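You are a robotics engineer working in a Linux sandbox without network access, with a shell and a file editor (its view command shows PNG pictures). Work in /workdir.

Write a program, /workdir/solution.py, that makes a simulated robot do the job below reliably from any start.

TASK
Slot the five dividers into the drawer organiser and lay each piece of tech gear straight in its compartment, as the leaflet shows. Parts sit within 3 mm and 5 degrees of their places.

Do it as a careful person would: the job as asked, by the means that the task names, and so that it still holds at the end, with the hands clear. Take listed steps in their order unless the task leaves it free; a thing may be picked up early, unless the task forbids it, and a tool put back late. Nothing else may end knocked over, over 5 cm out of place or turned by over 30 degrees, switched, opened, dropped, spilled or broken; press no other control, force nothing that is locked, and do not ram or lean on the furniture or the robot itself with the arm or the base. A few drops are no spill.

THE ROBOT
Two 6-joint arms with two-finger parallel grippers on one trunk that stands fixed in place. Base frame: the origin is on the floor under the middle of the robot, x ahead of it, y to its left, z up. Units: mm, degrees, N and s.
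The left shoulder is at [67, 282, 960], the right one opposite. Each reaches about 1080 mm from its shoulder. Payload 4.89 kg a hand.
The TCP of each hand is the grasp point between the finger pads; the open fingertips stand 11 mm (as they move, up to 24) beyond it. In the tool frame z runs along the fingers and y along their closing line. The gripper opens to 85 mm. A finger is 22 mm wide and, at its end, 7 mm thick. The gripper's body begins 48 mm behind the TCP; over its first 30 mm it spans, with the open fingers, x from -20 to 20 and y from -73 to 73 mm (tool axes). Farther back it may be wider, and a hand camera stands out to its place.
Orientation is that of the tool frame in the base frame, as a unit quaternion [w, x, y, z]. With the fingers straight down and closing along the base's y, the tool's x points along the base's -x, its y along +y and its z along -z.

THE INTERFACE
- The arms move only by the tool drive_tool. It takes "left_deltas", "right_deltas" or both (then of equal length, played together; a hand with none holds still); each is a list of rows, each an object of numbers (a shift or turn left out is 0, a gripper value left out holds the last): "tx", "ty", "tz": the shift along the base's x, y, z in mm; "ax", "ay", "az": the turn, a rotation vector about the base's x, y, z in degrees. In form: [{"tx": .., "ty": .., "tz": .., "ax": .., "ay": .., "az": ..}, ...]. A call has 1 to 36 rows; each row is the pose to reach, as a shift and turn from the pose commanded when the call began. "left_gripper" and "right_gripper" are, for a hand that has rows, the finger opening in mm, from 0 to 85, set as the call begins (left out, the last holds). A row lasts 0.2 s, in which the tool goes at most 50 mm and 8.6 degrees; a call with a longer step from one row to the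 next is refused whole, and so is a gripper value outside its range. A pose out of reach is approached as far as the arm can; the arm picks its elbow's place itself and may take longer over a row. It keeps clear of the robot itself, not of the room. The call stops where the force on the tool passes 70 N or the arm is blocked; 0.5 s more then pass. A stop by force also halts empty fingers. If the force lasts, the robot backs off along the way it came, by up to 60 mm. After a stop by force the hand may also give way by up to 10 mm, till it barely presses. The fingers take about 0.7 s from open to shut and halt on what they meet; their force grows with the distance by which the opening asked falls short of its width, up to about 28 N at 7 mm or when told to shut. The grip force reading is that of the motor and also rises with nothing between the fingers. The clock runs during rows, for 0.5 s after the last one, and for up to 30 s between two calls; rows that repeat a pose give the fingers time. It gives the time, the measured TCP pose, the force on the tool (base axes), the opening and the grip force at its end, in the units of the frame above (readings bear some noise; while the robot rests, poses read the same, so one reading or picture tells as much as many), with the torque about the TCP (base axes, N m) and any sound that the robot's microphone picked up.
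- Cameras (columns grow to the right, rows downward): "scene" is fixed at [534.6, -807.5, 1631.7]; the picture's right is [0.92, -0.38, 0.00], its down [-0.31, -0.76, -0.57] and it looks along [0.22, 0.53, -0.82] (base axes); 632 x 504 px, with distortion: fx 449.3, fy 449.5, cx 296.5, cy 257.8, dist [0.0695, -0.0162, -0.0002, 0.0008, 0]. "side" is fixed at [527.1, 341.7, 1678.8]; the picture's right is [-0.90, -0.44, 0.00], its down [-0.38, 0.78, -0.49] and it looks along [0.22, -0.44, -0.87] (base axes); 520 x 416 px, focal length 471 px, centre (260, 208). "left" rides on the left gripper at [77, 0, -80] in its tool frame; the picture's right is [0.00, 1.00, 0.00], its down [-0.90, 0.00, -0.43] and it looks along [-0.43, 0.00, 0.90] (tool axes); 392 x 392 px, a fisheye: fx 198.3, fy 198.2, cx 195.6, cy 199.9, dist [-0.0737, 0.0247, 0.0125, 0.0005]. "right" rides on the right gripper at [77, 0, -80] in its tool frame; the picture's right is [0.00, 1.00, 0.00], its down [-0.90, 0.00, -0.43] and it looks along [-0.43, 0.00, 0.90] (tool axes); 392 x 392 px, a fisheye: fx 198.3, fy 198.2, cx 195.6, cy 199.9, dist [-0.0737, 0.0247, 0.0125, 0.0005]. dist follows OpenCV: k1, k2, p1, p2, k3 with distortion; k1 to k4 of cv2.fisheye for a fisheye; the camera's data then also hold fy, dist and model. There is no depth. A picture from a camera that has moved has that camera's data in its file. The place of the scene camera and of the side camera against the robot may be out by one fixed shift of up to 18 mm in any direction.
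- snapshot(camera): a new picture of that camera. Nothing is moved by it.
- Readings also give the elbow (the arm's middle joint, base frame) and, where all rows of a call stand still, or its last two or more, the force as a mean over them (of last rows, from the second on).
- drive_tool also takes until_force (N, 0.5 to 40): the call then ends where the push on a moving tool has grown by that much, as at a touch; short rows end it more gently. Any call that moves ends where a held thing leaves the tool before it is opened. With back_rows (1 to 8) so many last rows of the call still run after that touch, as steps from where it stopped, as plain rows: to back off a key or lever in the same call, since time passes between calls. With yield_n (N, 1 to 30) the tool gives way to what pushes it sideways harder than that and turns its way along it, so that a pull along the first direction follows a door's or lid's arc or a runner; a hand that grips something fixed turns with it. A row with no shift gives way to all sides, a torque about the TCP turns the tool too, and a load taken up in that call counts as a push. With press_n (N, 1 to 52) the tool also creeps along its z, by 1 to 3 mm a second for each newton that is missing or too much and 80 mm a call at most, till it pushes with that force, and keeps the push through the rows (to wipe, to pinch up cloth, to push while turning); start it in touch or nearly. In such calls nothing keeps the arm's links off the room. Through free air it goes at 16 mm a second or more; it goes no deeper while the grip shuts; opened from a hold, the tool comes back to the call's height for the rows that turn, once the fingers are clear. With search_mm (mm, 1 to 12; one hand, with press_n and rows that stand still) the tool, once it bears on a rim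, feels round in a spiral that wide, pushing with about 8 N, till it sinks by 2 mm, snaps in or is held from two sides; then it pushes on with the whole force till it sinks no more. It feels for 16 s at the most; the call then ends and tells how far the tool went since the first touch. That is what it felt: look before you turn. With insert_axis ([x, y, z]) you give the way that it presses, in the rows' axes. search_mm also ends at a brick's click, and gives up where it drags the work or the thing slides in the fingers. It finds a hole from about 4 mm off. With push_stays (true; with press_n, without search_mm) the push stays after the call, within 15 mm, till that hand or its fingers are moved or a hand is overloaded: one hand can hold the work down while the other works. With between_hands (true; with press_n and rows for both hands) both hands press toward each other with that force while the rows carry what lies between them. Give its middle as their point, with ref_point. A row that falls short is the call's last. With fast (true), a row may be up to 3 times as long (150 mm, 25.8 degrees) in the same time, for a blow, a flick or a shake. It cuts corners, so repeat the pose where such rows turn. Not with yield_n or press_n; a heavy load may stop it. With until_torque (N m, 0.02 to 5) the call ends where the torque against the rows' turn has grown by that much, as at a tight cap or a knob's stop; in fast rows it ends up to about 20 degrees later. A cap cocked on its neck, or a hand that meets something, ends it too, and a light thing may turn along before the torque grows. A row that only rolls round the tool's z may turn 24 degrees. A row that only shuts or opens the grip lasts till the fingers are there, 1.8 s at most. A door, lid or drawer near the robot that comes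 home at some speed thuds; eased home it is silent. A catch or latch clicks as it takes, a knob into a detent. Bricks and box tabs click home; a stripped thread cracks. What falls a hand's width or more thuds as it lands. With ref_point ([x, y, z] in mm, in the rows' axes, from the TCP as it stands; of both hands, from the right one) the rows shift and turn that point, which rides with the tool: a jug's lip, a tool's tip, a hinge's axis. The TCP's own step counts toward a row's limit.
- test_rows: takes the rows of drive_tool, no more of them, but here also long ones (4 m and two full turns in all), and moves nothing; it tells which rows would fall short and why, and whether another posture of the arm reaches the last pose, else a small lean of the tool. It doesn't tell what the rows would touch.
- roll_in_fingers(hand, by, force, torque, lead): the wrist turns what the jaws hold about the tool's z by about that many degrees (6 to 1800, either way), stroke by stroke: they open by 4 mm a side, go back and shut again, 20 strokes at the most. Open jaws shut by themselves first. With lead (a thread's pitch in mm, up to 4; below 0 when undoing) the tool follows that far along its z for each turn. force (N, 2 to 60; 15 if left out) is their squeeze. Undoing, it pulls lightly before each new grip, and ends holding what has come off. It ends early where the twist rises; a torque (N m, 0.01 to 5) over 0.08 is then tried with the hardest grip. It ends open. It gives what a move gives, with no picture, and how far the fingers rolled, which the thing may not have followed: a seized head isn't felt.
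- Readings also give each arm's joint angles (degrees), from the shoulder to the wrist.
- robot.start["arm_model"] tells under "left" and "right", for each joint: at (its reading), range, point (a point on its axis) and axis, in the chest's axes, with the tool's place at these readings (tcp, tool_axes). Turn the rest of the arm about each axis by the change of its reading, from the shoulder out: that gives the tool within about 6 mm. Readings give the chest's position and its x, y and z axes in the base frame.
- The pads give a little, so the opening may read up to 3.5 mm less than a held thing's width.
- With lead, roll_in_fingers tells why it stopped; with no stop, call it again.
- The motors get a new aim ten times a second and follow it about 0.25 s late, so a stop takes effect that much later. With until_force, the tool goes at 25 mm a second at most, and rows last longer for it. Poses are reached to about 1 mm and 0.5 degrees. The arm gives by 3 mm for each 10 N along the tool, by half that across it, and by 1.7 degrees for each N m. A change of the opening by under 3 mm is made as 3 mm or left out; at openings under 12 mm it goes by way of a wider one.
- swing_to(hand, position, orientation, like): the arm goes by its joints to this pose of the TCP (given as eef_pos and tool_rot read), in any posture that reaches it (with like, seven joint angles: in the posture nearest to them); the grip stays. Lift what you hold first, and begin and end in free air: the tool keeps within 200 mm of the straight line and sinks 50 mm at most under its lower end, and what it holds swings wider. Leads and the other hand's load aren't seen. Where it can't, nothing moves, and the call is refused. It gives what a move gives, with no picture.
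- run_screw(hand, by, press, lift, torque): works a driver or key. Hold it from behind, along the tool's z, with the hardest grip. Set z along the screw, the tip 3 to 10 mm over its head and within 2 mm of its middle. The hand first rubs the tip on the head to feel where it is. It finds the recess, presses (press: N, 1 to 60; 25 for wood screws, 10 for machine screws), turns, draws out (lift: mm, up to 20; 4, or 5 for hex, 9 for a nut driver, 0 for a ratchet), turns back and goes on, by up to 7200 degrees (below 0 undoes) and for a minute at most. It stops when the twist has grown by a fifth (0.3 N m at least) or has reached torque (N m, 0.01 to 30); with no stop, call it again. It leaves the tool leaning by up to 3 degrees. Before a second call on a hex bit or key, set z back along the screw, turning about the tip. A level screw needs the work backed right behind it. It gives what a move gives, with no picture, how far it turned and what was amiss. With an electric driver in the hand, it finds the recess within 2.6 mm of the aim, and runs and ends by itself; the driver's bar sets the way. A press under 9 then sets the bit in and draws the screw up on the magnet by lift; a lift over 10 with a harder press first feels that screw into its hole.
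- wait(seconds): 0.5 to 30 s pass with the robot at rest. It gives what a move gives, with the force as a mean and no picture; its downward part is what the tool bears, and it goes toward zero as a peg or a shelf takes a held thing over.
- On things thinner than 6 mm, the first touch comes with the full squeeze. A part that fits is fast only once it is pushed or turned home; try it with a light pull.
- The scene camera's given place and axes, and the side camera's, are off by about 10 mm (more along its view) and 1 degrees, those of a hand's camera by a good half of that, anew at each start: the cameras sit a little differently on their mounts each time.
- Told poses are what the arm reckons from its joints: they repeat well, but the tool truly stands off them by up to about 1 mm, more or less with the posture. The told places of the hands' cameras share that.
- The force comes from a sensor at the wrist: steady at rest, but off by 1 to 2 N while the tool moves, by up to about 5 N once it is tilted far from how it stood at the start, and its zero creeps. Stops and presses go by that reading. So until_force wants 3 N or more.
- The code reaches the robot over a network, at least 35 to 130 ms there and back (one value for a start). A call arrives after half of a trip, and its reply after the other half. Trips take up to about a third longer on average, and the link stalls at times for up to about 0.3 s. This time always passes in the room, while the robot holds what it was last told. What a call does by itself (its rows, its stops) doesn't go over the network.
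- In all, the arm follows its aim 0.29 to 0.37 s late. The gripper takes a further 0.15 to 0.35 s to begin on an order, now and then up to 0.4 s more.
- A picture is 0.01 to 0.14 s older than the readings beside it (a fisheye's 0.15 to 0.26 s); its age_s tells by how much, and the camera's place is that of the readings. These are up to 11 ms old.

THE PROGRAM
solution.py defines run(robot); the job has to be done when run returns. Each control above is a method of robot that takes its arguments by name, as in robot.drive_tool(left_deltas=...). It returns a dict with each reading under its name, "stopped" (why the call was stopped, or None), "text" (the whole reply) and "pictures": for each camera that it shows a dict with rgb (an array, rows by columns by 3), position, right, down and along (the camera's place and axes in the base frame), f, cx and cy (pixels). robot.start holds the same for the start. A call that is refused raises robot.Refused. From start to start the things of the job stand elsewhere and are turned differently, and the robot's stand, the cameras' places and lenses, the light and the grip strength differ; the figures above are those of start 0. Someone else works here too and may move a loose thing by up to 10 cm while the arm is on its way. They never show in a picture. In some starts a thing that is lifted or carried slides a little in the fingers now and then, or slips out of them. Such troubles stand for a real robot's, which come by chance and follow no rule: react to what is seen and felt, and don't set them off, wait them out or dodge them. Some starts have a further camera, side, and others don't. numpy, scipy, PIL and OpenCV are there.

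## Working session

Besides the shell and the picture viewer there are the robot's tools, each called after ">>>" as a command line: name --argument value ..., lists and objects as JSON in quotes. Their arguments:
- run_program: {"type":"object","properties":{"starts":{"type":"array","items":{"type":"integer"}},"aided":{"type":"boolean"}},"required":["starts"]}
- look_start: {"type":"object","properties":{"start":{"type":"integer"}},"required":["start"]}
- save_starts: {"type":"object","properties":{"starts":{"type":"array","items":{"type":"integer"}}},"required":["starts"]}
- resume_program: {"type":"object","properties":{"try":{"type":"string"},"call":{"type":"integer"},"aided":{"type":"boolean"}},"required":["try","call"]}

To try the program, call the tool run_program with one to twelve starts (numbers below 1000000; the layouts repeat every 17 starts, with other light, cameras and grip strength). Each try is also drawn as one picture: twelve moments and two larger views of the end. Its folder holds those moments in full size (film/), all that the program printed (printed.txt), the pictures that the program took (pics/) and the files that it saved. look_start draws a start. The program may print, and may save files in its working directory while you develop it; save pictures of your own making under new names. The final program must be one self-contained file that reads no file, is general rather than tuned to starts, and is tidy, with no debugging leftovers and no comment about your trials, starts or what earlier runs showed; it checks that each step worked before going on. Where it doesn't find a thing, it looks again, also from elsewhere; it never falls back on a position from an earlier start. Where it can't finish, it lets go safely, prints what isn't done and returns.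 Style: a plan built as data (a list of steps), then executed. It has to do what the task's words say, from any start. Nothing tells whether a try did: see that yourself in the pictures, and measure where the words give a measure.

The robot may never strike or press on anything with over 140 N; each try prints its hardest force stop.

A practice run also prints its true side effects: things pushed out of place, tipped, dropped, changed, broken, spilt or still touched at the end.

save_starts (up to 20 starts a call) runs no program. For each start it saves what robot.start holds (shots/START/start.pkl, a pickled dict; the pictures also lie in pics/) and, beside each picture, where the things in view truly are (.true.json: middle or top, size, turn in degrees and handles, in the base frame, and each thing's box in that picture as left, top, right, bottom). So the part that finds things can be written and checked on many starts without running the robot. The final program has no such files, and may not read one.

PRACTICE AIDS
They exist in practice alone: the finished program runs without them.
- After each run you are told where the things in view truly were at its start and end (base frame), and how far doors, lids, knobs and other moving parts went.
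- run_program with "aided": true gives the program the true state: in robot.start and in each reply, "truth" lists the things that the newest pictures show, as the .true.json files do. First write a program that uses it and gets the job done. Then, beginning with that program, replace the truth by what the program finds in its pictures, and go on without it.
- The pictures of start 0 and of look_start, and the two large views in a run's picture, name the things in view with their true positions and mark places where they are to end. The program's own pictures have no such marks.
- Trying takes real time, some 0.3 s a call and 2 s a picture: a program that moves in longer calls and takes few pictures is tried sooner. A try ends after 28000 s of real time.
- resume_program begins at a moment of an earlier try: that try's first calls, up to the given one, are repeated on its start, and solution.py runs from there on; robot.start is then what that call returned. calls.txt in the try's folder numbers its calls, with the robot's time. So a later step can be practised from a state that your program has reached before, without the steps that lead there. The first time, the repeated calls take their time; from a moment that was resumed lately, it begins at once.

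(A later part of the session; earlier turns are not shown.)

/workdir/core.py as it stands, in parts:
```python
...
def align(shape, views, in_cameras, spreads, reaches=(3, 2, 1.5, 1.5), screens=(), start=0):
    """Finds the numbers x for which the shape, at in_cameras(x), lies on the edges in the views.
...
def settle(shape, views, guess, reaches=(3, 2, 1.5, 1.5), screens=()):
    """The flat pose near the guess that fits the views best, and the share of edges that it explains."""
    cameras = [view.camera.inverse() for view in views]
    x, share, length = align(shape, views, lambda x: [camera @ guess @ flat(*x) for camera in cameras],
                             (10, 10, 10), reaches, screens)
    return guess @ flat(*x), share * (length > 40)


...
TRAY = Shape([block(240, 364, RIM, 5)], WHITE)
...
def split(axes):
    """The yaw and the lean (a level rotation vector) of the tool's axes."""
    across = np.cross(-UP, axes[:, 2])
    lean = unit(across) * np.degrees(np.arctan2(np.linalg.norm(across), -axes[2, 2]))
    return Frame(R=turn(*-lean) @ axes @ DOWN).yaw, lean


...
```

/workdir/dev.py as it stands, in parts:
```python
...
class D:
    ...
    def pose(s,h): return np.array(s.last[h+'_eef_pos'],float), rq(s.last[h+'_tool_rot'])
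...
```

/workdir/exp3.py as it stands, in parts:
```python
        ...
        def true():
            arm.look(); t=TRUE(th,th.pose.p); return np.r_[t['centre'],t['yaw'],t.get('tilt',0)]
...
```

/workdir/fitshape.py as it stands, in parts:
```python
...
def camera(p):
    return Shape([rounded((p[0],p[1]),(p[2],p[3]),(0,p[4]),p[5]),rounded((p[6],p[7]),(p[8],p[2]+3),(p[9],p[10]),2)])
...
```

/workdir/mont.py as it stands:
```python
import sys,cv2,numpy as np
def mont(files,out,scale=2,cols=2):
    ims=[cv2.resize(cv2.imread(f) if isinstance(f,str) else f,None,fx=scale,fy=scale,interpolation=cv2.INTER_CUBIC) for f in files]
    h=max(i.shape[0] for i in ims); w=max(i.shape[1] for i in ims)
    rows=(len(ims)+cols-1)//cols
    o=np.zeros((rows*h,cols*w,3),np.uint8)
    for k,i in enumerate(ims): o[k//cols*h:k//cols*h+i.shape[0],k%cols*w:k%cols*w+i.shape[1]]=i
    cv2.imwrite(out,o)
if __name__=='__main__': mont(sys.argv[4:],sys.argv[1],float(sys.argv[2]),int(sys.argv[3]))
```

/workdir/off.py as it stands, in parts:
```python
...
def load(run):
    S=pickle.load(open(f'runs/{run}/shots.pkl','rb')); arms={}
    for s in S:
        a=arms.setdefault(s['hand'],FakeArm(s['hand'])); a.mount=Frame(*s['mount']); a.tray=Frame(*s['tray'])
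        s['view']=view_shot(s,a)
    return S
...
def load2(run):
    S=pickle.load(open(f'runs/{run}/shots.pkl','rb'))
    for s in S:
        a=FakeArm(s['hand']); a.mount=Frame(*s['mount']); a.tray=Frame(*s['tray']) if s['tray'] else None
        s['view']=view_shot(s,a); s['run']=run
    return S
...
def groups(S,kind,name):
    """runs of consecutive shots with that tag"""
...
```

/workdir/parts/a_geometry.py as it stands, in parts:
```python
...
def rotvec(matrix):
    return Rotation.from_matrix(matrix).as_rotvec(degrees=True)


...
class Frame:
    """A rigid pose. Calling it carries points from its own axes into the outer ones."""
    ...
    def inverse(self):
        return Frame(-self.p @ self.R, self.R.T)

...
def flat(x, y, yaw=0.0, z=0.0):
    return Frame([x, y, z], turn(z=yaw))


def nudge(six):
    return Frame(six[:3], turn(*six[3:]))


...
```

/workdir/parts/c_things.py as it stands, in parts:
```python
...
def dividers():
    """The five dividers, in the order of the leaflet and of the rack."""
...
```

View /workdir/v1.png

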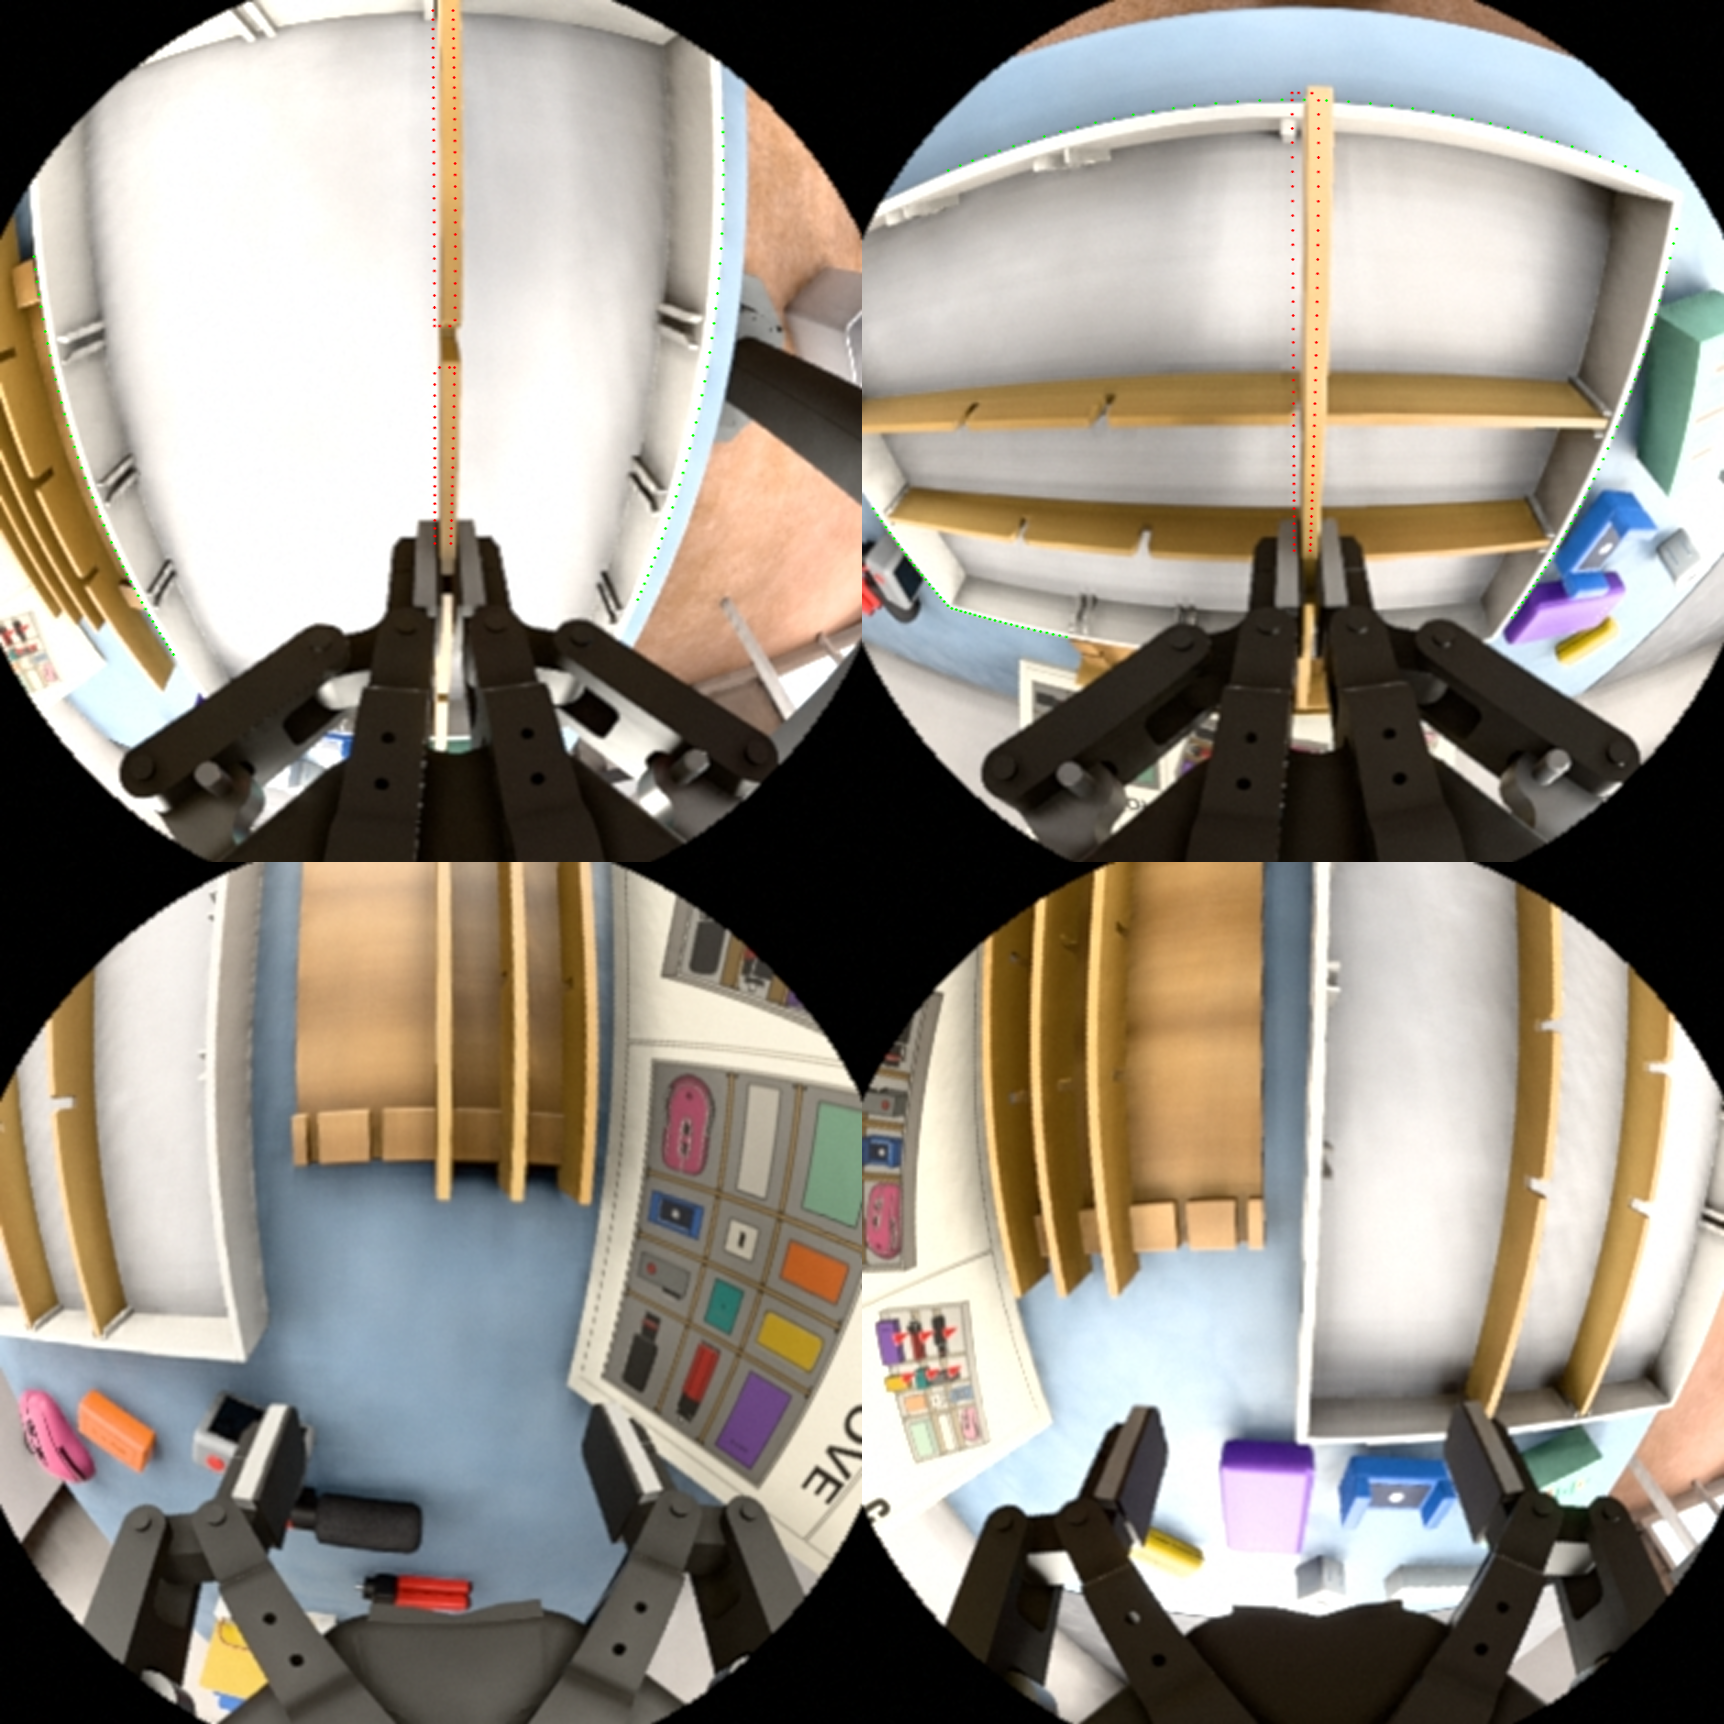

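```bash
cd /workdir && cat > t22.py <<'E'
from off import *
S=load2('019_start9'); D={d.name:d for d in dividers()}
cal=[s['view'] for s in S if s['tag']=='calibrate'][1:]
near=[s['view'] for s in groups(S,'slotends','long divider 1')[0]]
over=groups(S,'over','long divider 1')[0][0]
tray=near[0].tray
def fit(views,extra=False):
    def cams(x): return [(v.told@nudge(x[:6])).inverse()@tray@flat(*x[6:9],x[9]) for v in views]
    m=Frame(*over['mount']); x0=np.r_[m.p,rotvec(m.R),0,0,0,0]
    x,sh,_=align(TRAY,views,cams,[8,8,14,1,1,1,30,30,5,3 if extra else 1e-3],(3,2,1.5,1.5),start=x0)
    out=[]
    for name in ('long divider 1','short divider 1'):
        s=groups(S,'over',name)[0][0]; v=s['view']; v.camera=v.told@nudge(x[:6]); pose=v.tool@Frame(*s['hold']).inverse()
        p,_=settle(D[name].crest,[v],pose,(5,4,3,2,1.5)); out.append((pose.inverse()@p).p[:2].round(2))
    print(len(views),x.round(2),round(sh,3),out)
    for v in views:
        v.camera=v.told@nudge(x[:6]); t=tray@flat(*x[6:9],x[9]); p,_=settle(TRAY,[v],t); e=t.inverse()@p; print('     ',round(v.camera.p[2]-740),round(split(v.tool.R)[0]),e.p[:2].round(2),round(e.yaw,2))
fit(cal); fit(cal+near); fit(cal+near,True); fit(near)
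E
python3 t22.py
```

```text
7 [-2.99 -7.66 -3.33 -0.37 -0.1   0.17  0.    0.   -0.   -0.  ] 0.995 [array([ 0.55, -1.77]), array([ 1.24, -2.07])]
      249 -135 [0.33 0.06] -0.05
      319 -60 [0.02 0.16] -0.04
      229 15 [-0.01  0.02] 0.01
      229 15 [ 0.03 -0.17] -0.0
      329 15 [ 0.   -0.04] 0.02
      320 90 [-0.06 -0.01] 0.03
      249 165 [-0.18  0.07] -0.1
11 [-3.7  -7.35 -3.54 -0.32 -0.02  0.19  0.06 -0.37  0.01  0.  ] 0.986 [array([ 1.07, -1.18]), array([ 1.25, -1.51])]
      249 -135 [0.2  0.47] -0.08
      320 -60 [-0.37  0.45] 0.0
      230 15 [-0.02 -0.06] -0.0
      230 15 [0.07 0.03] 0.01
      330 15 [-0.08  0.22] 0.03
      320 90 [-0.11  0.18] 0.11
      250 165 [-0.08  0.48] -0.08
      169 -90 [0.01 0.02] 0.08
      169 -90 [-0.18 -0.36] -0.08
      170 90 [ 0.31 -0.01] 0.08
      170 90 [-0.07 -0.07] -0.01
11 [-3.7  -7.05 -4.17 -0.32 -0.02  0.19  0.06 -0.37  0.01  0.7 ] 0.986 [array([ 0.88, -1.19]), array([ 0.23, -1.55])]
      250 -135 [0.2  0.47] -0.08
      320 -60 [-0.37  0.45] 0.0
      230 15 [-0.02 -0.06] -0.0
      230 15 [0.07 0.03] 0.01
      330 15 [-0.08  0.22] 0.03
      321 90 [-0.11  0.18] 0.11
      250 165 [-0.08  0.48] -0.08
      170 -90 [0.   0.02] 0.08
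      170 -90 [-0.2  -0.36] -0.08
      170 90 [ 0.31 -0.01] 0.08
      170 90 [-0.07 -0.07] -0.01
4 [-4.16 -7.11 -3.74 -0.26  0.08  0.26 -0.01 -0.49  0.    0.  ] 1.0 [array([ 0.95, -0.86]), array([ 1.33, -1.21])]
      170 -90 [-0.09  0.06] 0.05
      169 -90 [-0.16 -0.19] -0.07
      170 90 [0.13 0.12] 0.05
      170 90 [-0.   -0.02] -0.01
```

```bash
cd /workdir && cut -c1-210 runs/018_start0/log.txt | awk -F'[][]' '$2>=330' | grep -v "^\[[0-9]*\]   tray" | head -190
```

```text
[332]   over [ 0.7 -0.1  1.7] 0 tilt 1 vs 0
[338]   twist -0.22
[341]   twist -0.202
[344]   twist -0.188
[347]   twist -0.205
[350]   twist 0.103
[353]   twist 0.051
[354]   down [ 0.7 -0.4 -0.4] 4.0
[361]   check [ 0.3 -0.7  0. ] 0.1 0.92 truth [ 0.7 -0.6  0. ] 0
[364]   sight [ 0.1 -0.5  0. ] -0.1 1.0 0.58 truth [-0.6 -0.1  1.1] 0
[364] green carton [('left', 64.0, [-46.0, 0.0, -0.0, 0.0], [0.0, 0.0, 31.0])] cost 0.4 to [ 75. 122.   4.] [0. 0. 1.]
[366]   hover [-0.3  0.2  0. ] 0.2 0.96
[368]   closed False [-0.1 -0.6  0.3] 49.2 50 10.7
[371]   over [ 0.8 -0.9  0.8] 0
[373]   down [ 0.1 -0.5  0.2] 49.6
[380]   check [-0.9  3.1  0. ] 0.4 0.69 truth [-0.4  2.9  0. ] 0
[380] green carton [('right', 54.0, [88.0, -20.0, 1.0, 0.0], [3.4, 0.0, 33.5])] cost 5.6 to [ 75. 122.   4.] [0. 0. 1.]
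[384]   closed True [ 0.1  4.  12. ] 54.0 50 0.0
[386]   SETBACK the fingers met something
[398]   hunt [812. -97. 739.] -> [ 77.4 122.5  21. ] [0. 0. 1.] -92 merit 1.33 truth [0.3 0.6 1.1] 0
[398] green carton [('right', 54.0, [88.0, 20.0, -1.0, 0.0], [3.4, -0.0, 33.5])] cost 4.8 to [ 75. 122.   4.] [0. 0. 1.]
[401]   closed True [-0.7 -2.8  9.6] 53.6 50 0.1
[403]   SETBACK the fingers met something
[415]   hunt [811. -98. 739.] -> [ 77.6 122.5  21. ] [0. 0. 1.] -92 merit 1.34 truth [0.4 0.4 1.1] 0
[415] green carton [('left', 54.0, [-92.0, -0.0, -0.0, 0.0], [-12.0, 0.0, 31.0])] cost 5.1 to [ 75. 122.   4.] [0. 0. 1.]
[420]   closed True [ 0.6 -0.5 13.5] 54.4 50 0.2
[422]   SETBACK the fingers met something
[434]   hunt [812. -98. 739.] -> [ 77.7 122.5  21. ] [-0.  0.  1.] -92 merit 1.35 truth [0.3 0.3 1.1] 0
[438]   sight [ 0.2 -0.8  0. ] -0.1 1.0 0.78 truth [-0.3  0.1  1.1] -0
[438] white carton [('left', 44.0, [-70.0, 0.0, -0.0, 0.0], [0.0, 0.0, 28.4])] cost 0.5 to [  0. 122.   4.] [0. 0. 1.]
[440]   hover [-0.1  0.1  0. ] 0.2 0.97
[442]   closed False [ 0.6 -0.   0.1] 30.0 30 13.0
[445]   over [ 0.4 -0.8  0.9] 0
[447]   down [ 0.4 -0.7 -0.1] 30.0
[454]   check [0.  0.1 0. ] -0.1 0.71 truth [-0.1  0.9  0. ] 0
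[457]   sight [-0.3 -0.2  0. ] 1.5 0.85 0.64 truth [ 0.3 -0.5  0.6] 1
[457] mouse [('right', 69.5, [3.0, 0.0, -0.0, 0.0], [-15.0, 0.0, 22.8])] cost 1.0 to [-75. 122.   4.] [0. 0. 1.]
[459]   hover [ 0.3 -0.1  0. ] 2.3 0.79
[461]   closed False [-0.1  0.2  0.6] 54.4 55.5 26.8
[463]    STOP stopped in row 5 (right hand): the held thing left the tool; the commanded pose is now the measured one
[463]   SETBACK it slipped out of the fingers
[474]   hunt [ 727. -432.  739.] -> [  30.7 -250.    15.5] [-0.  0.  1.] 2 merit 1.47 truth [-0.1 -0.2  0.6] -1
[477]   sight [-0.1  0.9  0. ] -2.0 0.84 0.63 truth [ 0.1 -1.1  0.6] 1
[477] mouse [('right', 69.5, [0.0, 0.0, 0.0, -0.0], [-15.0, 0.0, 22.8])] cost 1.0 to [-75. 122.   4.] [0. 0. 1.]
[479]   hover [-0.3 -0.   0. ] 1.1 0.75
[481]   closed False [-0.   0.2  0.4] 54.4 55.5 23.0
[485]   over [0.4 0.9 0.4] 0
[487]   down [-0.   0.4  0.4] 54.4
[494]   check [-0.   0.1  0. ] 0.1 0.71 truth [ 0.   0.8 -0.5] -1
[497]   sight [-0.7 -0.4  0. ] 0.1 0.94 0.87 truth [-0.1  1.   1.1] 1
[497] battery case [('right', 47.0, [-72.0, 0.0, -0.0, 0.0], [0.0, 0.0, 27.1])] cost 1.0 to [75. 32.  4.] [0. 0. 1.]
[499]   hover [0.1 0.1 0. ] 0.2 0.95
[501]   closed False [-0.3  0.2 -0. ] 32.8 33 24.3
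[505]   over [-1.   0.5  1.2] -0
[507]   down [-0.3  0.1  0.1] 32.8
[514]   check [ 1.2 -0.1  0. ] 0.4 0.84 truth [ 0.8 -0.8  0. ] -1
[518]   sight [0.4 0.1 0. ] 1.1 0.9 0.61 truth None
[518] charger [('left', 44.0, [-11.0, 0.0, -0.0, 0.0], [0.0, 0.0, 35.4])] cost 0.2 to [ 0. 32.  4.] [0. 0. 1.]
[521]   hover [-0.9 -0.1  0. ] 0.6 0.92
[523]   closed False [-0.1 -0.9 -0.1] 30.0 30 24.3
[526]   over None
[528]   down [ 0.2 -0.2 -0.1] 30.0
[535]   check [-0.   0.8  0. ] 0.5 0.84 truth None
[537]   sight [-0.5 -0.4  0. ] 0.6 0.8 0.32 truth [1.1 0.5 0.6] 0
[537] phone clamp [('left', 46.0, [15.0, 0.0, -0.0, 0.0], [0.0, 0.0, 26.2])] cost 0.5 to [-75.  32.   4.] [0. 0. 1.]
[539]   hover [0.3 1.2 0. ] 0.3 0.65
[541]   closed False [ 0.1 -1.3  0. ] 32.0 32 24.3
[544]   over [0.4 0.5 1.3] 0
[546]   down [ 0.4 -1.   0. ] 32.0
[553]   check [ 1.8 -1.1  0. ] 0.7 0.64 truth [ 1.6 -0.1 -0.5] 0
[553] phone clamp [('right', 36.0, [-2.0, 0.0, -0.0, 0.0], [0.0, 0.0, 26.2])] cost 3.8 to [-75.  32.   4.] [0. 0. 1.]
[557]   closed True [ 0.   0.6 19.1] 36.0 32 0.3
[559]   SETBACK the fingers met something
[570]   hunt [ 657. -183.  739.] -> [-74.6  32.   21.3] [ 0.   -0.05  1.  ] 178 merit 1.08 truth [-0.3  0.3 -0.2] -0
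[570] phone clamp [('right', 36.0, [-2.0, 3.0, 0.0, -0.0], [-8.0, 0.0, 26.2])] cost 4.4 to [-75.  32.   4.] [0. 0. 1.]
[574]   closed True [ 0.3 -1.2 19.9] 36.0 32 0.2
[576]   SETBACK the fingers met something
[587]   hunt [ 656. -182.  739.] -> [-74.5  31.8  20.5] [-0. -0.  1.] 178 merit 1.09 truth [-0.2  0.1  0.6] 0
[592]   sight [-0.1 -0.3  0. ] -0.1 1.0 0.89 truth [-0.  -0.4  0.6] -0
[592] card safe [('left', 47.7, [50.0, 18.0, -25.0, 0.0], [-6.1, 1.5, 32.3])] cost 6.9 to [ 75. -32.   4.] [0. 0. 1.]
[594]   hover [0.5 0.6 0. ] 0.1 0.97
[596]   closed False [ 0.3 -0.7  0.4] 33.6 32 27.5
[599]   over [ 0.5  1.6 -1.6] 1 tilt 7 vs 0
[601]   down [ 0.1 -0.6  4.7] 33.6
[602]   down [ 0.2 -0.7  4.7] 33.6
[609]   check [1.8 0.5 0. ] 1.5 0.89 truth [ 1.4 -0.8 -0.5] 1
[612]   sight [-0.   0.1  0. ] -0.6 0.92 0.82 truth None
[612] earbud case [('right', 46.0, [40.0, 0.0, -0.0, 0.0], [0.0, 0.0, 28.2])] cost 0.9 to [ -0. -32.   4.] [0. 0. 1.]
[614]   hover [-0.7  0.1  0. ] 0.5 0.89
[616]   closed False [ 0.1  0.3 -0.3] 32.0 32 24.7
[620]   over None
[622]   down [-0.   0.3 13.6] 32.0
[623]   down [-0.4  0.1 -0.1] 32.0
[630]   check [0.4 0.4 0. ] 0.1 0.91 truth None
[632]   sight [0.2 0.5 0. ] -0.0 0.65 0.52 truth [-0.6 -0.5  1.1] 0
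[632] action camera [('right', 40.0, [38.0, 0.0, -0.0, 0.0], [-11.0, 3.0, 41.7])] cost 0.9 to [-75. -32.   4.] [0. 0. 1.]
[634]   hover [-0.3 -0.4  0. ] 1.1 0.77
[636]   closed False [-0.1  0.5  0.2] 26.0 26 27.2
[639]   over [-0.4 -0.3  1.3] 0
[641]   down [0.  0.8 0. ] 26.0
[648]   check [1.6 0.8 0. ] -2.1 0.69 truth [ 1.3 -0.1  0. ] 0
[651]   sight [-1.5  0.9  0. ] -0.1 0.83 0.73 truth [ 0.4 -0.7  1.1] -0
[651] power bank [('right', 64.0, [18.0, 3.0, -10.0, 0.0], [1.7, -0.0, 27.6])] cost 1.0 to [  75. -122.    4.] [0. 0. 1.]
[654]   hover [ 0.5 -1.2  0. ] 0.1 0.93
[656]   closed False [-0.4  0.6  0.2] 50.0 50 26.0
[660]   over [0.5 0.4 1.1] -0
[662]   down [-0.2  0.7  0.3] 50.0
[670]   check [1.1 1.8 0. ] 0.6 0.64 truth [0.9 0.2 0. ] -1
[670] power bank [('right', 54.0, [-92.0, 0.0, -0.0, 0.0], [0.0, 0.0, 26.0])] cost 2.9 to [  75. -122.    4.] [0. 0. 1.]
[674]   closed True [-0.2  0.3 18.6] 54.4 50 0.1
[676]   SETBACK the fingers met something
[687]   hunt [ 800. -343.  739.] -> [  75.7 -122.5   16. ] [-0. -0.  1.] -93 merit 1.38 truth [-0.3 -0.3  1.1] -0
[691]   sight [-0.5  0.9  0. ] 0.1 0.85 0.6 truth [0.4 0.1 1.1] 0
[691] tripod [('right', 42.9, [-103.0, 7.0, -14.0, 0.0], [8.2, -2.6, 30.9])] cost 5.6 to [  -0. -122.    4.] [0. 0. 1.]
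[693]   hover [-0.5  0.1  0. ] 0.2 0.76
[695]   closed False [-0.4  0.8  2.8] 26.0 26 25.0
[698]   over [ 0.4  0.5 -3.7] 0
[700]   down [0.1 1.2 4.1] 26.0
[701]   down [0.2 1.2 4.1] 26.0
[708]   check [-0.5  1.2  0. ] 0.2 0.69 truth [0.1 0.  0. ] 0
[711]   sight [ 0. -1.  0.] 0.3 0.94 0.79 truth [-0.5  0.7  0.6] -1
[711] microphone [('right', 49.0, [-85.0, 0.0, -0.0, 0.0], [4.0, 0.0, 30.0])] cost 0.3 to [ -75. -122.    4.] [0. 0. 1.]
[713]   hover [-0.   0.3  0. ] 0.2 0.98
[715]   closed False [-0.   0.9  0.1] 34.8 35 24.4
[719]   over [-0.6  0.6  0.5] 0 tilt 1 vs 0
[721]   down [0.  1.1 0.2] 34.8
[729]   check [-0.5  0.8  0. ] -0.2 0.91 truth [-0.7  0.  -0.5] 0
[735]   check [-1.   1.2 -0. ] 0.4 0.71 truth [-0.4  2.9  0. ] 0
[741]   check [ 0.2 -0.6  0. ] 1.0 0.79 truth [ 0.9 -0.1  0. ] 0
[747]   check [-0.   0.2  0. ] -1.3 0.66 truth [ 1.1 -0.2 -0.5] -1
[753]   check [1.  0.7 0. ] 0.5 0.88 truth [ 0.8 -0.8  0. ] 0
[759]   check [-0.5  1.3  0. ] 3.3 0.79 truth None
[765]   check [ 1.7 -1.1  0. ] 0.4 0.76 truth [ 1.6 -1.1 -0.5] 0
[771]   check [2.7 0.2 0. ] 1.6 0.83 truth [ 1.4 -0.8 -0.5] 1
[771] card safe [('right', 36.0, [-1.0, -0.0, -20.0, 0.0], [-12.2, 0.0, 29.6])] cost 7.5 to [ 75. -32.   4.] [0. 0. 1.]
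[775]   closed False [-0.6  1.4  1.2] 32.0 32 25.6
[778]   over [-0.4 -0.   0. ] 0
[780]   down [0.2 1.2 0.8] 32.0
[787]   check [ 0.9 -0.9  0. ] 0.1 0.84 truth [-0.6 -0.9 -0.5] 0
[793]   check [0.7 0.3 0. ] -0.2 0.73 truth None
[799]   check [1.3 0.1 0. ] 0.1 0.77 truth [ 0.3 -0.2  0. ] 0
[805]   check [1.3 2.5 0. ] -0.1 0.64 truth [0.9 1.2 0. ] -1
[805] power bank [('right', 54.0, [-93.0, 0.0, 0.0, -0.0], [6.0, 0.0, 26.0])] cost 5.1 to [  75. -122.    4.] [0. 0. 1.]
[809]   closed True [-0.4  1.2 18.8] 54.0 50 0.1
[811]   SETBACK the fingers met something
[822]   hunt [ 801. -343.  739.] -> [  76.3 -122.2   16. ] [-0. -0.  1.] -90 merit 1.2 truth [-0.1  0.   1.1] -3
[828]   check [-0.5  0.8  0. ] 0.2 0.77 truth [0.1 0.  0. ] 0
[834]   check [-0.3  0.9  0. ] -0.4 0.72 truth [-0.7  0.   0.5] 0
[836] end, cpu 250 pictures 210 t 2239.4
```

```bash
cd /workdir
grep -h "divider" runs/01[4-8]*/log.txt | grep "cost" | cut -c1-200 | awk '!/ 0.0, -?0.0, -?0.0\]/' | head -40; cat t9.py | head -40; python3 - <<'E'
import json,glob
for k in range(17):
    T={}
    for f in glob.glob(f'/workdir/shots/{k}/pics/*.true.json'):
        d=json.load(open(f)); d=d if isinstance(d,list) else d.get('things',d)
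        for t in d: T[t['name'],tuple(t['centre'])]=t
    print(k,sorted([(t['centre'][0],t['centre'][1]) for t in T.values() if 'divider' in t['name'] and 'rack' not in t['name']]),[(t['centre'][:2],t['yaw']) for t in T.values() if 'organiser' in t['name']])
E
```

```text
[59] long divider 1 right cost 0.4 open 14.0 [89.  0. -0.  0.] [ 0.   0.  32.3]
[77] long divider 2 right cost 0.4 open 14.0 [89.  0. -0.  0.] [ 0.   0.  32.3]
[94] short divider 1 right cost 0.3 open 14.0 [89.  0. -0.  0.] [ 0.   0.  32.3]
[111] short divider 2 right cost 0.3 open 14.0 [89.  0. -0.  0.] [ 0.   0.  32.3]
[128] short divider 3 right cost 1.4 open 18.75 [89. -0. -3.  0.] [-0.  -0.7 32.6]
[59] long divider 1 right cost 0.4 open 14.0 [90.  0. -0.  0.] [ 0.   0.  32.3]
[77] long divider 2 right cost 0.4 open 14.0 [90.  0. -0.  0.] [ 0.   0.  32.3]
[94] short divider 1 right cost 0.3 open 14.0 [90.  0. -0.  0.] [ 0.   0.  32.3]
[111] short divider 2 right cost 1.4 open 14.0 [90.  0. -0.  0.] [54.   0.  32.3]
[128] short divider 3 right cost 3.0 open 19.5 [91. 10. -6.  0.] [ 2.3 -1.4 34.4]
[59] long divider 1 right cost 0.4 open 14.0 [91.  0. -0.  0.] [ 0.   0.  32.3]
[83] long divider 2 right cost 0.4 open 14.0 [91.  0. -0.  0.] [ 0.   0.  32.3]
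[106] short divider 1 right cost 0.3 open 14.0 [91.  0. -0.  0.] [ 0.   0.  32.3]
[128] short divider 2 right cost 0.7 open 14.0 [91. 10.  0. -0.] [ 2.3 -0.  33.8]
[150] short divider 3 right cost 2.7 open 18.75 [-88.  20.  -3.   0.] [ 4.5 -0.7 34.9]
[59] long divider 1 right cost 0.4 open 14.0 [90.  0. -0.  0.] [ 0.   0.  32.3]
[83] long divider 2 right cost 0.4 open 14.0 [90.  0. -0.  0.] [ 0.   0.  32.3]
[106] short divider 1 right cost 0.7 open 14.0 [90. 10. -0.  0.] [ 2.3 -0.  33.8]
[128] short divider 2 right cost 2.7 open 14.0 [90. 20. -0.  0.] [58.5 -0.  34.6]
[150] short divider 3 right cost 5.0 open 19.5 [91. 20. -6.  0.] [58.5 -1.3 35.1]
[59] long divider 1 right cost 0.4 open 14.0 [92.  0. -0.  0.] [ 0.   0.  32.3]
[83] long divider 2 right cost 0.4 open 14.0 [92.  0. -0.  0.] [ 0.   0.  32.3]
[106] short divider 1 right cost 0.3 open 14.0 [92.  0. -0.  0.] [ 0.   0.  32.3]
[128] short divider 2 right cost 0.7 open 14.0 [-88.  10.   0.  -0.] [ 2.3  0.  33.8]
[151] short divider 3 right cost 2.5 open 19.5 [92.  0. -6.  0.] [-0.  -1.4 32.9]
[162] short divider 1 [('right', 11.0, [89.0, 2.0, -15.0, 0.0], [0.0, 0.0, 32.3])] cost 0.8 to [ 0. 64.  4.] [0. 0. 1.]
[183] short divider 2 [('right', 14.0, [90.0, 10.0, 0.0, -0.0], [2.3, -0.0, 33.8])] cost 0.7 to [0. 0. 4.] [0. 0. 1.]
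[198] short divider 2 [('right', 8.0, [-90.0, 20.0, -0.0, 0.0], [-4.5, 0.0, 34.6])] cost 3.0 to [0. 0. 4.] [0. 0. 1.]
[220] short divider 3 [('right', 18.9, [-89.0, 20.0, -4.0, 0.0], [4.5, -0.9, 35.0])] cost 3.1 to [  0. -64.   4.] [0. 0. 1.]
[252] short divider 3 [('right', 18.0, [-1.0, 9.0, -6.0, 0.0], [0.0, 0.0, 32.3])] cost 0.1 to [  0. -64.   4.] [0. 0. 1.]
[326] short divider 3 [('right', 18.0, [-2.0, -2.0, 7.0, 0.0], [0.0, 0.0, 32.3])] cost 0.1 to [ -0. -64.   4.] [0. 0. 1.]
[138] short divider 1 [('right', 14.0, [92.0, 10.0, 0.0, -0.0], [2.3, -0.0, 33.8])] cost 0.7 to [ 0. 64.  4.] [0. 0. 1.]
[166] short divider 2 [('right', 15.0, [92.0, 10.0, -4.0, 0.0], [2.3, -0.9, 34.2])] cost 2.5 to [0. 0. 4.] [0. 0. 1.]
[201] short divider 3 [('right', 19.8, [93.0, 20.0, -7.0, 0.0], [4.5, -1.7, 35.3])] cost 4.7 to [  0. -64.   4.] [0. 0. 1.]
[246] short divider 3 [('right', 18.0, [-1.0, 0.0, 6.0, -0.0], [0.0, 0.0, 32.3])] cost 0.1 to [  0. -64.   4.] [0. 0. 1.]
[286] short divider 3 [('right', 18.0, [-1.0, 1.0, 6.0, -0.0], [0.0, 0.0, 32.3])] cost 0.1 to [  0. -64.   4.] [0. 0. 1.]
from off import *
import sys
def truth_world(k):
    T={}
    for f in glob.glob(f'shots/{k}/pics/*.true.json'):
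        for t in json.load(open(f))['things']: T[t['name'],tuple(t['centre'])]=t
    return list(T.values())
for k in map(int,sys.argv[1:]):
    class R: start=pickle.load(open(f'shots/{k}/start.pkl','rb'))
    arms=[Arm(R,'right'),Arm(R,'left')]; W=truth_world(k); G=gear(); Dv=dividers()
    t=[t for t in W if 'organiser' in t['name']][0]; tray=flat(*t['centre'][:2],t['yaw']+90,740)
    for d,t in zip(Dv,sorted([t for t in W if 'divider' in t['name']],key=lambda t:t['centre'][0])): d.pose=flat(*t['centre'][:2],t['yaw'],744)
    rack=Dv[0].pose
    for g in G:
        c=[t for t in W if g.name in KEY and KEY[g.name] in t['name']]
        if c: g.pose=flat(*c[0]['centre'][:2],c[0]['yaw'],740)@flat(3*(g.name=='tripod'),0)
    out=[]; t0=time.time()
    for th in Dv+G:
        if th.pose is None: th.pose=tray@th.place; continue
        obs=[(s,tray) for s in TRAY_WALLS]+[(s,rack) for s in RACK_PARTS]+[(o.bulk,o.pose) for o in Dv+G if o is not th and o.pose is not None]
        c=[b for b in (best_grasp(a,th,tray@th.place,obs,[]) for a in (arms if th.tint else arms[:1])) if b]
        def show(g):
            z=g.take.R[:,2]; y=g.take.R[:,1]; roll=np.degrees(np.arcsin(y[2])); pitch=np.degrees(np.arcsin(g.hold.R[2,0]))
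            return f"{g.arm.name[0]}{g.cost:.1f}"+(f" p{pitch:.0f}" if abs(pitch)>1 else '')+(f" r{roll:.0f}" if abs(roll)>1 else '')+(f" s{g.take.p[0]:.0f}" if not th.tint and abs(g.take.p[0])>8 else '')
        if c:
            g=min(c,key=lambda b:b[0].cost)[0]
            if g.cost>1.5: out.append(th.name[:7]+th.name[-1]*(not th.tint)+':'+show(g))
        else:
            b=best_grasp(arms[1 if th.pose.p[1]>tray.p[1] else 0],th,tray@flat(-40,270),[o for o in obs if np.linalg.norm(o[1].p-tray([-40,270,0]))>130],[])
            out.append(th.name[:7]+':RELAY '+(show(b[0]) if b else 'NONE'))
        th.pose=tray@th.place
    print(k,round(time.time()-t0),'|'.join(out),flush=True)
0 [(890.0, -210.0), (914.0, -210.0), (938.0, -210.0), (962.0, -210.0), (986.0, -210.0)] [([729.0, -209.0], -91.0)]
1 [(878.0, -286.0), (902.0, -286.0), (926.0, -287.0), (950.0, -287.0), (974.0, -287.0)] [([725.0, -197.0], -89.0)]
2 [(882.0, -192.0), (906.0, -191.0), (930.0, -191.0), (954.0, -191.0), (978.0, -190.0)] [([732.0, -202.0], -89.0)]
3 [(890.0, -210.0), (914.0, -210.0), (938.0, -210.0), (962.0, -210.0), (986.0, -210.0)] [([740.0, -216.0], -88.0)]
4 [(890.0, -110.0), (914.0, -110.0), (938.0, -110.0), (962.0, -110.0), (986.0, -110.0)] [([727.0, -126.0], -88.0)]
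5 [(890.0, -210.0), (914.0, -210.0), (938.0, -210.0), (962.0, -210.0), (986.0, -210.0)] [([730.0, -212.0], -95.0)]
6 [(881.0, -204.0), (905.0, -203.0), (929.0, -202.0), (953.0, -201.0), (977.0, -200.0)] [([721.0, -220.0], -90.0)]
7 [(869.0, -220.0), (893.0, -221.0), (917.0, -223.0), (941.0, -224.0), (965.0, -226.0)] [([712.0, -186.0], -90.0)]
8 [(890.0, -210.0), (914.0, -210.0), (938.0, -210.0), (962.0, -210.0), (986.0, -210.0)] [([730.0, -218.0], -85.0)]
9 [(883.0, -113.0), (907.0, -112.0), (931.0, -112.0), (955.0, -111.0), (979.0, -110.0)] [([736.0, -110.0], -90.0)]
10 [(879.0, -122.0), (903.0, -122.0), (927.0, -123.0), (951.0, -124.0), (975.0, -124.0)] [([730.0, -125.0], -90.0)]
11 [(870.0, -146.0), (894.0, -146.0), (918.0, -147.0), (942.0, -148.0), (966.0, -149.0)] [([721.0, -77.0], -91.0)]
12 [(887.0, -232.0), (911.0, -232.0), (935.0, -232.0), (959.0, -232.0), (983.0, -232.0)] [([736.0, -210.0], -90.0)]
13 [(860.0, -82.0), (884.0, -82.0), (908.0, -82.0), (932.0, -82.0), (956.0, -82.0)] [([714.0, -134.0], -91.0)]
14 [(887.0, -242.0), (911.0, -242.0), (935.0, -242.0), (959.0, -242.0), (983.0, -243.0)] [([718.0, -217.0], -91.0)]
15 [(882.0, -188.0), (906.0, -188.0), (930.0, -187.0), (954.0, -187.0), (978.0, -186.0)] [([726.0, -216.0], -91.0)]
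16 [(879.0, -207.0), (903.0, -205.0), (927.0, -203.0), (951.0, -201.0), (975.0, -199.0)] [([720.0, -207.0], -91.0)]
```

```bash
cd /workdir && cut -c1-200 runs/018_start9/log.txt | awk -F'[][]' '$2>=160 && $2<=260' | grep -v "  tray"; echo; cut -c1-200 runs/018_start0/log.txt | awk -F'[][]' '$2>=155 && $2<=262' | grep -v "  tray"; for r in runs/01[45]*; do echo $r; grep -A6 "short divider 3 right" $r/log.txt | cut -c1-160 | head -7; done
```

```text
[166]   check [-0.1  1.7  0. ] 0.2 0.71 truth [-0.3  1.6  0. ] 0
[166] short divider 2 [('right', 15.0, [92.0, 10.0, -4.0, 0.0], [2.3, -0.9, 34.2])] cost 2.5 to [0. 0. 4.] [0. 0. 1.]
[169]   hover [-0.5 -0.9  0. ] 0.1 0.87
[171]   closed False [ 0.3  0.1 -0.3] 4.0 4 36.8
[175]   over [ 0.4 -0.3  0.7] 0
[181]   twist -0.317
[184]   twist -0.33
[187]   twist -0.074
[190]   twist -0.067
[193]   twist -0.034
[194]   down [-0.4 -0.3 -0.5] 4.0
[201]   check [ 0.1 -0.1  0. ] 0.0 0.76 truth [1. 0. 0.] 0
[201] short divider 3 [('right', 19.8, [93.0, 20.0, -7.0, 0.0], [4.5, -1.7, 35.3])] cost 4.7 to [  0. -64.   4.] [0. 0. 1.]
[204]   hover [-0.6  0.5  0. ] 0.3 0.83
[206]   closed False [-0.1  0.2 -0.4] 4.0 4 37.5
[218]   TRAY [1.2 1.  0. ] -0.05 0.99
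[219]   over [ 1.3  0.3 -0.2] 0
[225]   twist -0.082
[228]   twist 0.199
[231]   twist 0.036
[232]   down [ 0.8  0.3 29.1] 4.0
[233]   down [ 0.6  0.1 29.1] 4.0
[235]   SETBACK it doesn't go all the way down
[246]   hunt [ 715. -175.  739.] -> [ -0.1 -64.8  35.6] [0.11 0.   0.99] 179 merit 1.15 truth [0.1 0.7 1. ] -0 tilt 6 vs 6
[246] short divider 3 [('right', 18.0, [-1.0, 0.0, 6.0, -0.0], [0.0, 0.0, 32.3])] cost 0.1 to [  0. -64.   4.] [0. 0. 1.]
[250]   closed False [ 0.1 -0.  -0.1] 4.0 4 37.2
[253]   over [ 0.3 -0.3  1. ] -0
[259]   twist -0.28

[162]   hunt [ 938. -209.  739.] -> [210.3  10.5  22. ] [-0.03  0.25  0.97] -90 merit 0.75 truth [ 0.4 -2.2  1.7] 0 tilt 5 vs 15
[162] short divider 1 [('right', 11.0, [89.0, 2.0, -15.0, 0.0], [0.0, 0.0, 32.3])] cost 0.8 to [ 0. 64.  4.] [0. 0. 1.]
[165]   closed False [-1.  -0.2  1.6] 4.8 4 25.0
[169]   over [-0.9  0.4  0.9] -0 tilt 1 vs 0
[175]   twist -0.05
[176]   down [ 0.3  0.3 -0.2] 4.0
[183]   check [0.3 0.4 0. ] 0.1 0.83 truth [0.1 0.6 0. ] -0
[183] short divider 2 [('right', 14.0, [90.0, 10.0, 0.0, -0.0], [2.3, -0.0, 33.8])] cost 0.7 to [0. 0. 4.] [0. 0. 1.]
[186]   hover [4.9 3.9 0. ] 0.2 0.75
[186]   SETBACK it seems to have been moved
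[198]   hunt [ 962. -210.  739.] -> [236.3   7.1  18. ] [ 0. -0.  1.] 90 merit 1.1 truth [-0.2 -0.5  1.1] 0
[198] short divider 2 [('right', 8.0, [-90.0, 20.0, -0.0, 0.0], [-4.5, 0.0, 34.6])] cost 3.0 to [0. 0. 4.] [0. 0. 1.]
[202]   closed False [-0.2  0.2 -0.3] 4.0 4 24.1
[206]   over [-0.1  0.1  1.1] -0
[212]   twist 0.048
[213]   down [ 0.2  0.1 -0.2] 4.0
[220]   check [ 0.2 -0.7  0. ] -0.1 0.93 truth [0. 0. 0.] -0
[220] short divider 3 [('right', 18.9, [-89.0, 20.0, -4.0, 0.0], [4.5, -0.9, 35.0])] cost 3.1 to [  0. -64.   4.] [0. 0. 1.]
[222]   hover [0.2 4.6 0. ] 0.2 0.63
[224]   closed False [ 0.4 -0.2  0.6] 4.0 4 24.3
[228]   over [ 6.9 -0.5  0.4] -0
[234]   twist -0.092
[237]   twist -0.003
[238]   down [-0.  -0.2 18. ] 4.0
[239]   down [-0.1 -0.2 18. ] 4.0
[241]   SETBACK it doesn't go all the way down
[252]   hunt [ 747. -280.  739.] -> [  6.3 -66.7  35.8] [0.11 0.15 0.98] -2 merit 0.86 truth [-0.4  1.9  1.1] -0 tilt 6 vs 11
[252] short divider 3 [('right', 18.0, [-1.0, 9.0, -6.0, 0.0], [0.0, 0.0, 32.3])] cost 0.1 to [  0. -64.   4.] [0. 0. 1.]
[256]   closed False [-0.6  0.1  0.1] 4.0 4 24.7
runs/014_start1
[128] short divider 3 right cost 1.4 open 18.75 [89. -0. -3.  0.] [-0.  -0.7 32.6]
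[130]   sight [0.1 0.4 0. ] -0.1 0.99
[134]   closed 4.1 18.6 [ 0.1  0.3 -0.5] [-0.06  0.    0.  ]
[135]   held [-1.  -0.1 -0.6  0.   1.   0.2] 0.96 372 truth [ 0.2 -0.3  0.9] -1 [230.0, 4.0, 28.0]
[138]   held [-0.   0.8 -1.4 -0.3 -0.7  0.1] 0.95 379 truth [-0.1 -0.1  0.5] 0 [230.0, 4.0, 28.0]
[140]   twist -0.01
[141]   down True [ 0.1 -0.3  0.1] 4.1
runs/014_start3
[128] short divider 3 right cost 3.0 open 19.5 [91. 10. -6.  0.] [ 2.3 -1.4 34.4]
[130]   sight [-0.1 -0.5  0. ] -0.2 0.98
[134]   closed 4.0 23.8 [ 0.6 -0.5  0.4] [-0.04  0.09  0.04]
[135]   held [ 0.6  0.5  2.5 -0.2  1.5 -0.1] 0.91 475 truth [-0.7 -0.  -0.4] 0 [230.0, 4.0, 28.0]
[137]    STOP stopped in row 9 (right hand): the held thing left the tool; the commanded pose is now the measured one
[137]   SETBACK it slipped out of the fingers
[137]   lost at [ 863.2 -246.8  829.3] 0.0 0.0
runs/015_start2
[150] short divider 3 right cost 2.7 open 18.75 [-88.  20.  -3.   0.] [ 4.5 -0.7 34.9]
[155]   sight [-0.2  0.2  0. ] 0.1 1.0
[159]   closed 4.0 34.8 [ 1.2 -0.3  0. ] [0.06 0.08 0.04]
[160]   held [-1.   0.1  0.4  0.   0.6 -0.2] 1.0 342 truth [-0.4 -0.1 -0.8] -0 [230.0, 4.0, 28.0]
[163]   held [ 1.9  0.9  0.3 -0.5 -0.8 -0.3] 0.97 344 truth [-0.5 -0.1 -0. ] -0 [230.0, 4.0, 28.0]
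[165]   twist 0.02
[166]   down True [ 0.9 -0.   0.3] 4.0
runs/015_start4
[150] short divider 3 right cost 5.0 open 19.5 [91. 20. -6.  0.] [58.5 -1.3 35.1]
[154]   sight [-0.1  0.4  0. ] -0.4 0.71
[158]   closed 4.0 26.9 [ 0.2 -0.2  0.3] [0.14 0.02 0.13]
[159]   held [ 0.8 -0.1 -0.2  0.   1.2  0.1] 0.77 154 truth [-0.7  0.1  0.4] -0 [230.0, 4.0, 28.0]
[162]   held [-1.3 -0.4  1.9  0.4 -0.7  0.6] 0.85 147 truth [0.2 0.1 0.3] -0 [230.0, 4.0, 28.0]
[164]   twist 0.01
[165]   down True [0.3 0.2 0.1] 4.0
runs/015_start6
[151] short divider 3 right cost 2.5 open 19.5 [92.  0. -6.  0.] [-0.  -1.4 32.9]
[155]   sight [ 0.2 -1.   0. ] -0.3 0.98
[159]   closed 3.8 21.0 [-0.1  0.8 -0.2] [0.   0.07 0.  ]
[160]   held [ 0.2  0.3  0.5 -0.1  0.7  0.3] 1.0 404 truth [0.8 0.7 0.1] -0 [230.0, 4.0, 28.0]
[163]   held [ 2.5  0.1 -0.2 -0.  -0.8  0.3] 0.97 409 truth [0.9 0.5 0.3] -0 [230.0, 4.0, 28.0]
[165]   twist -0.09
[166]   down True [ 0.6 -0.1 16.9] 3.8
```

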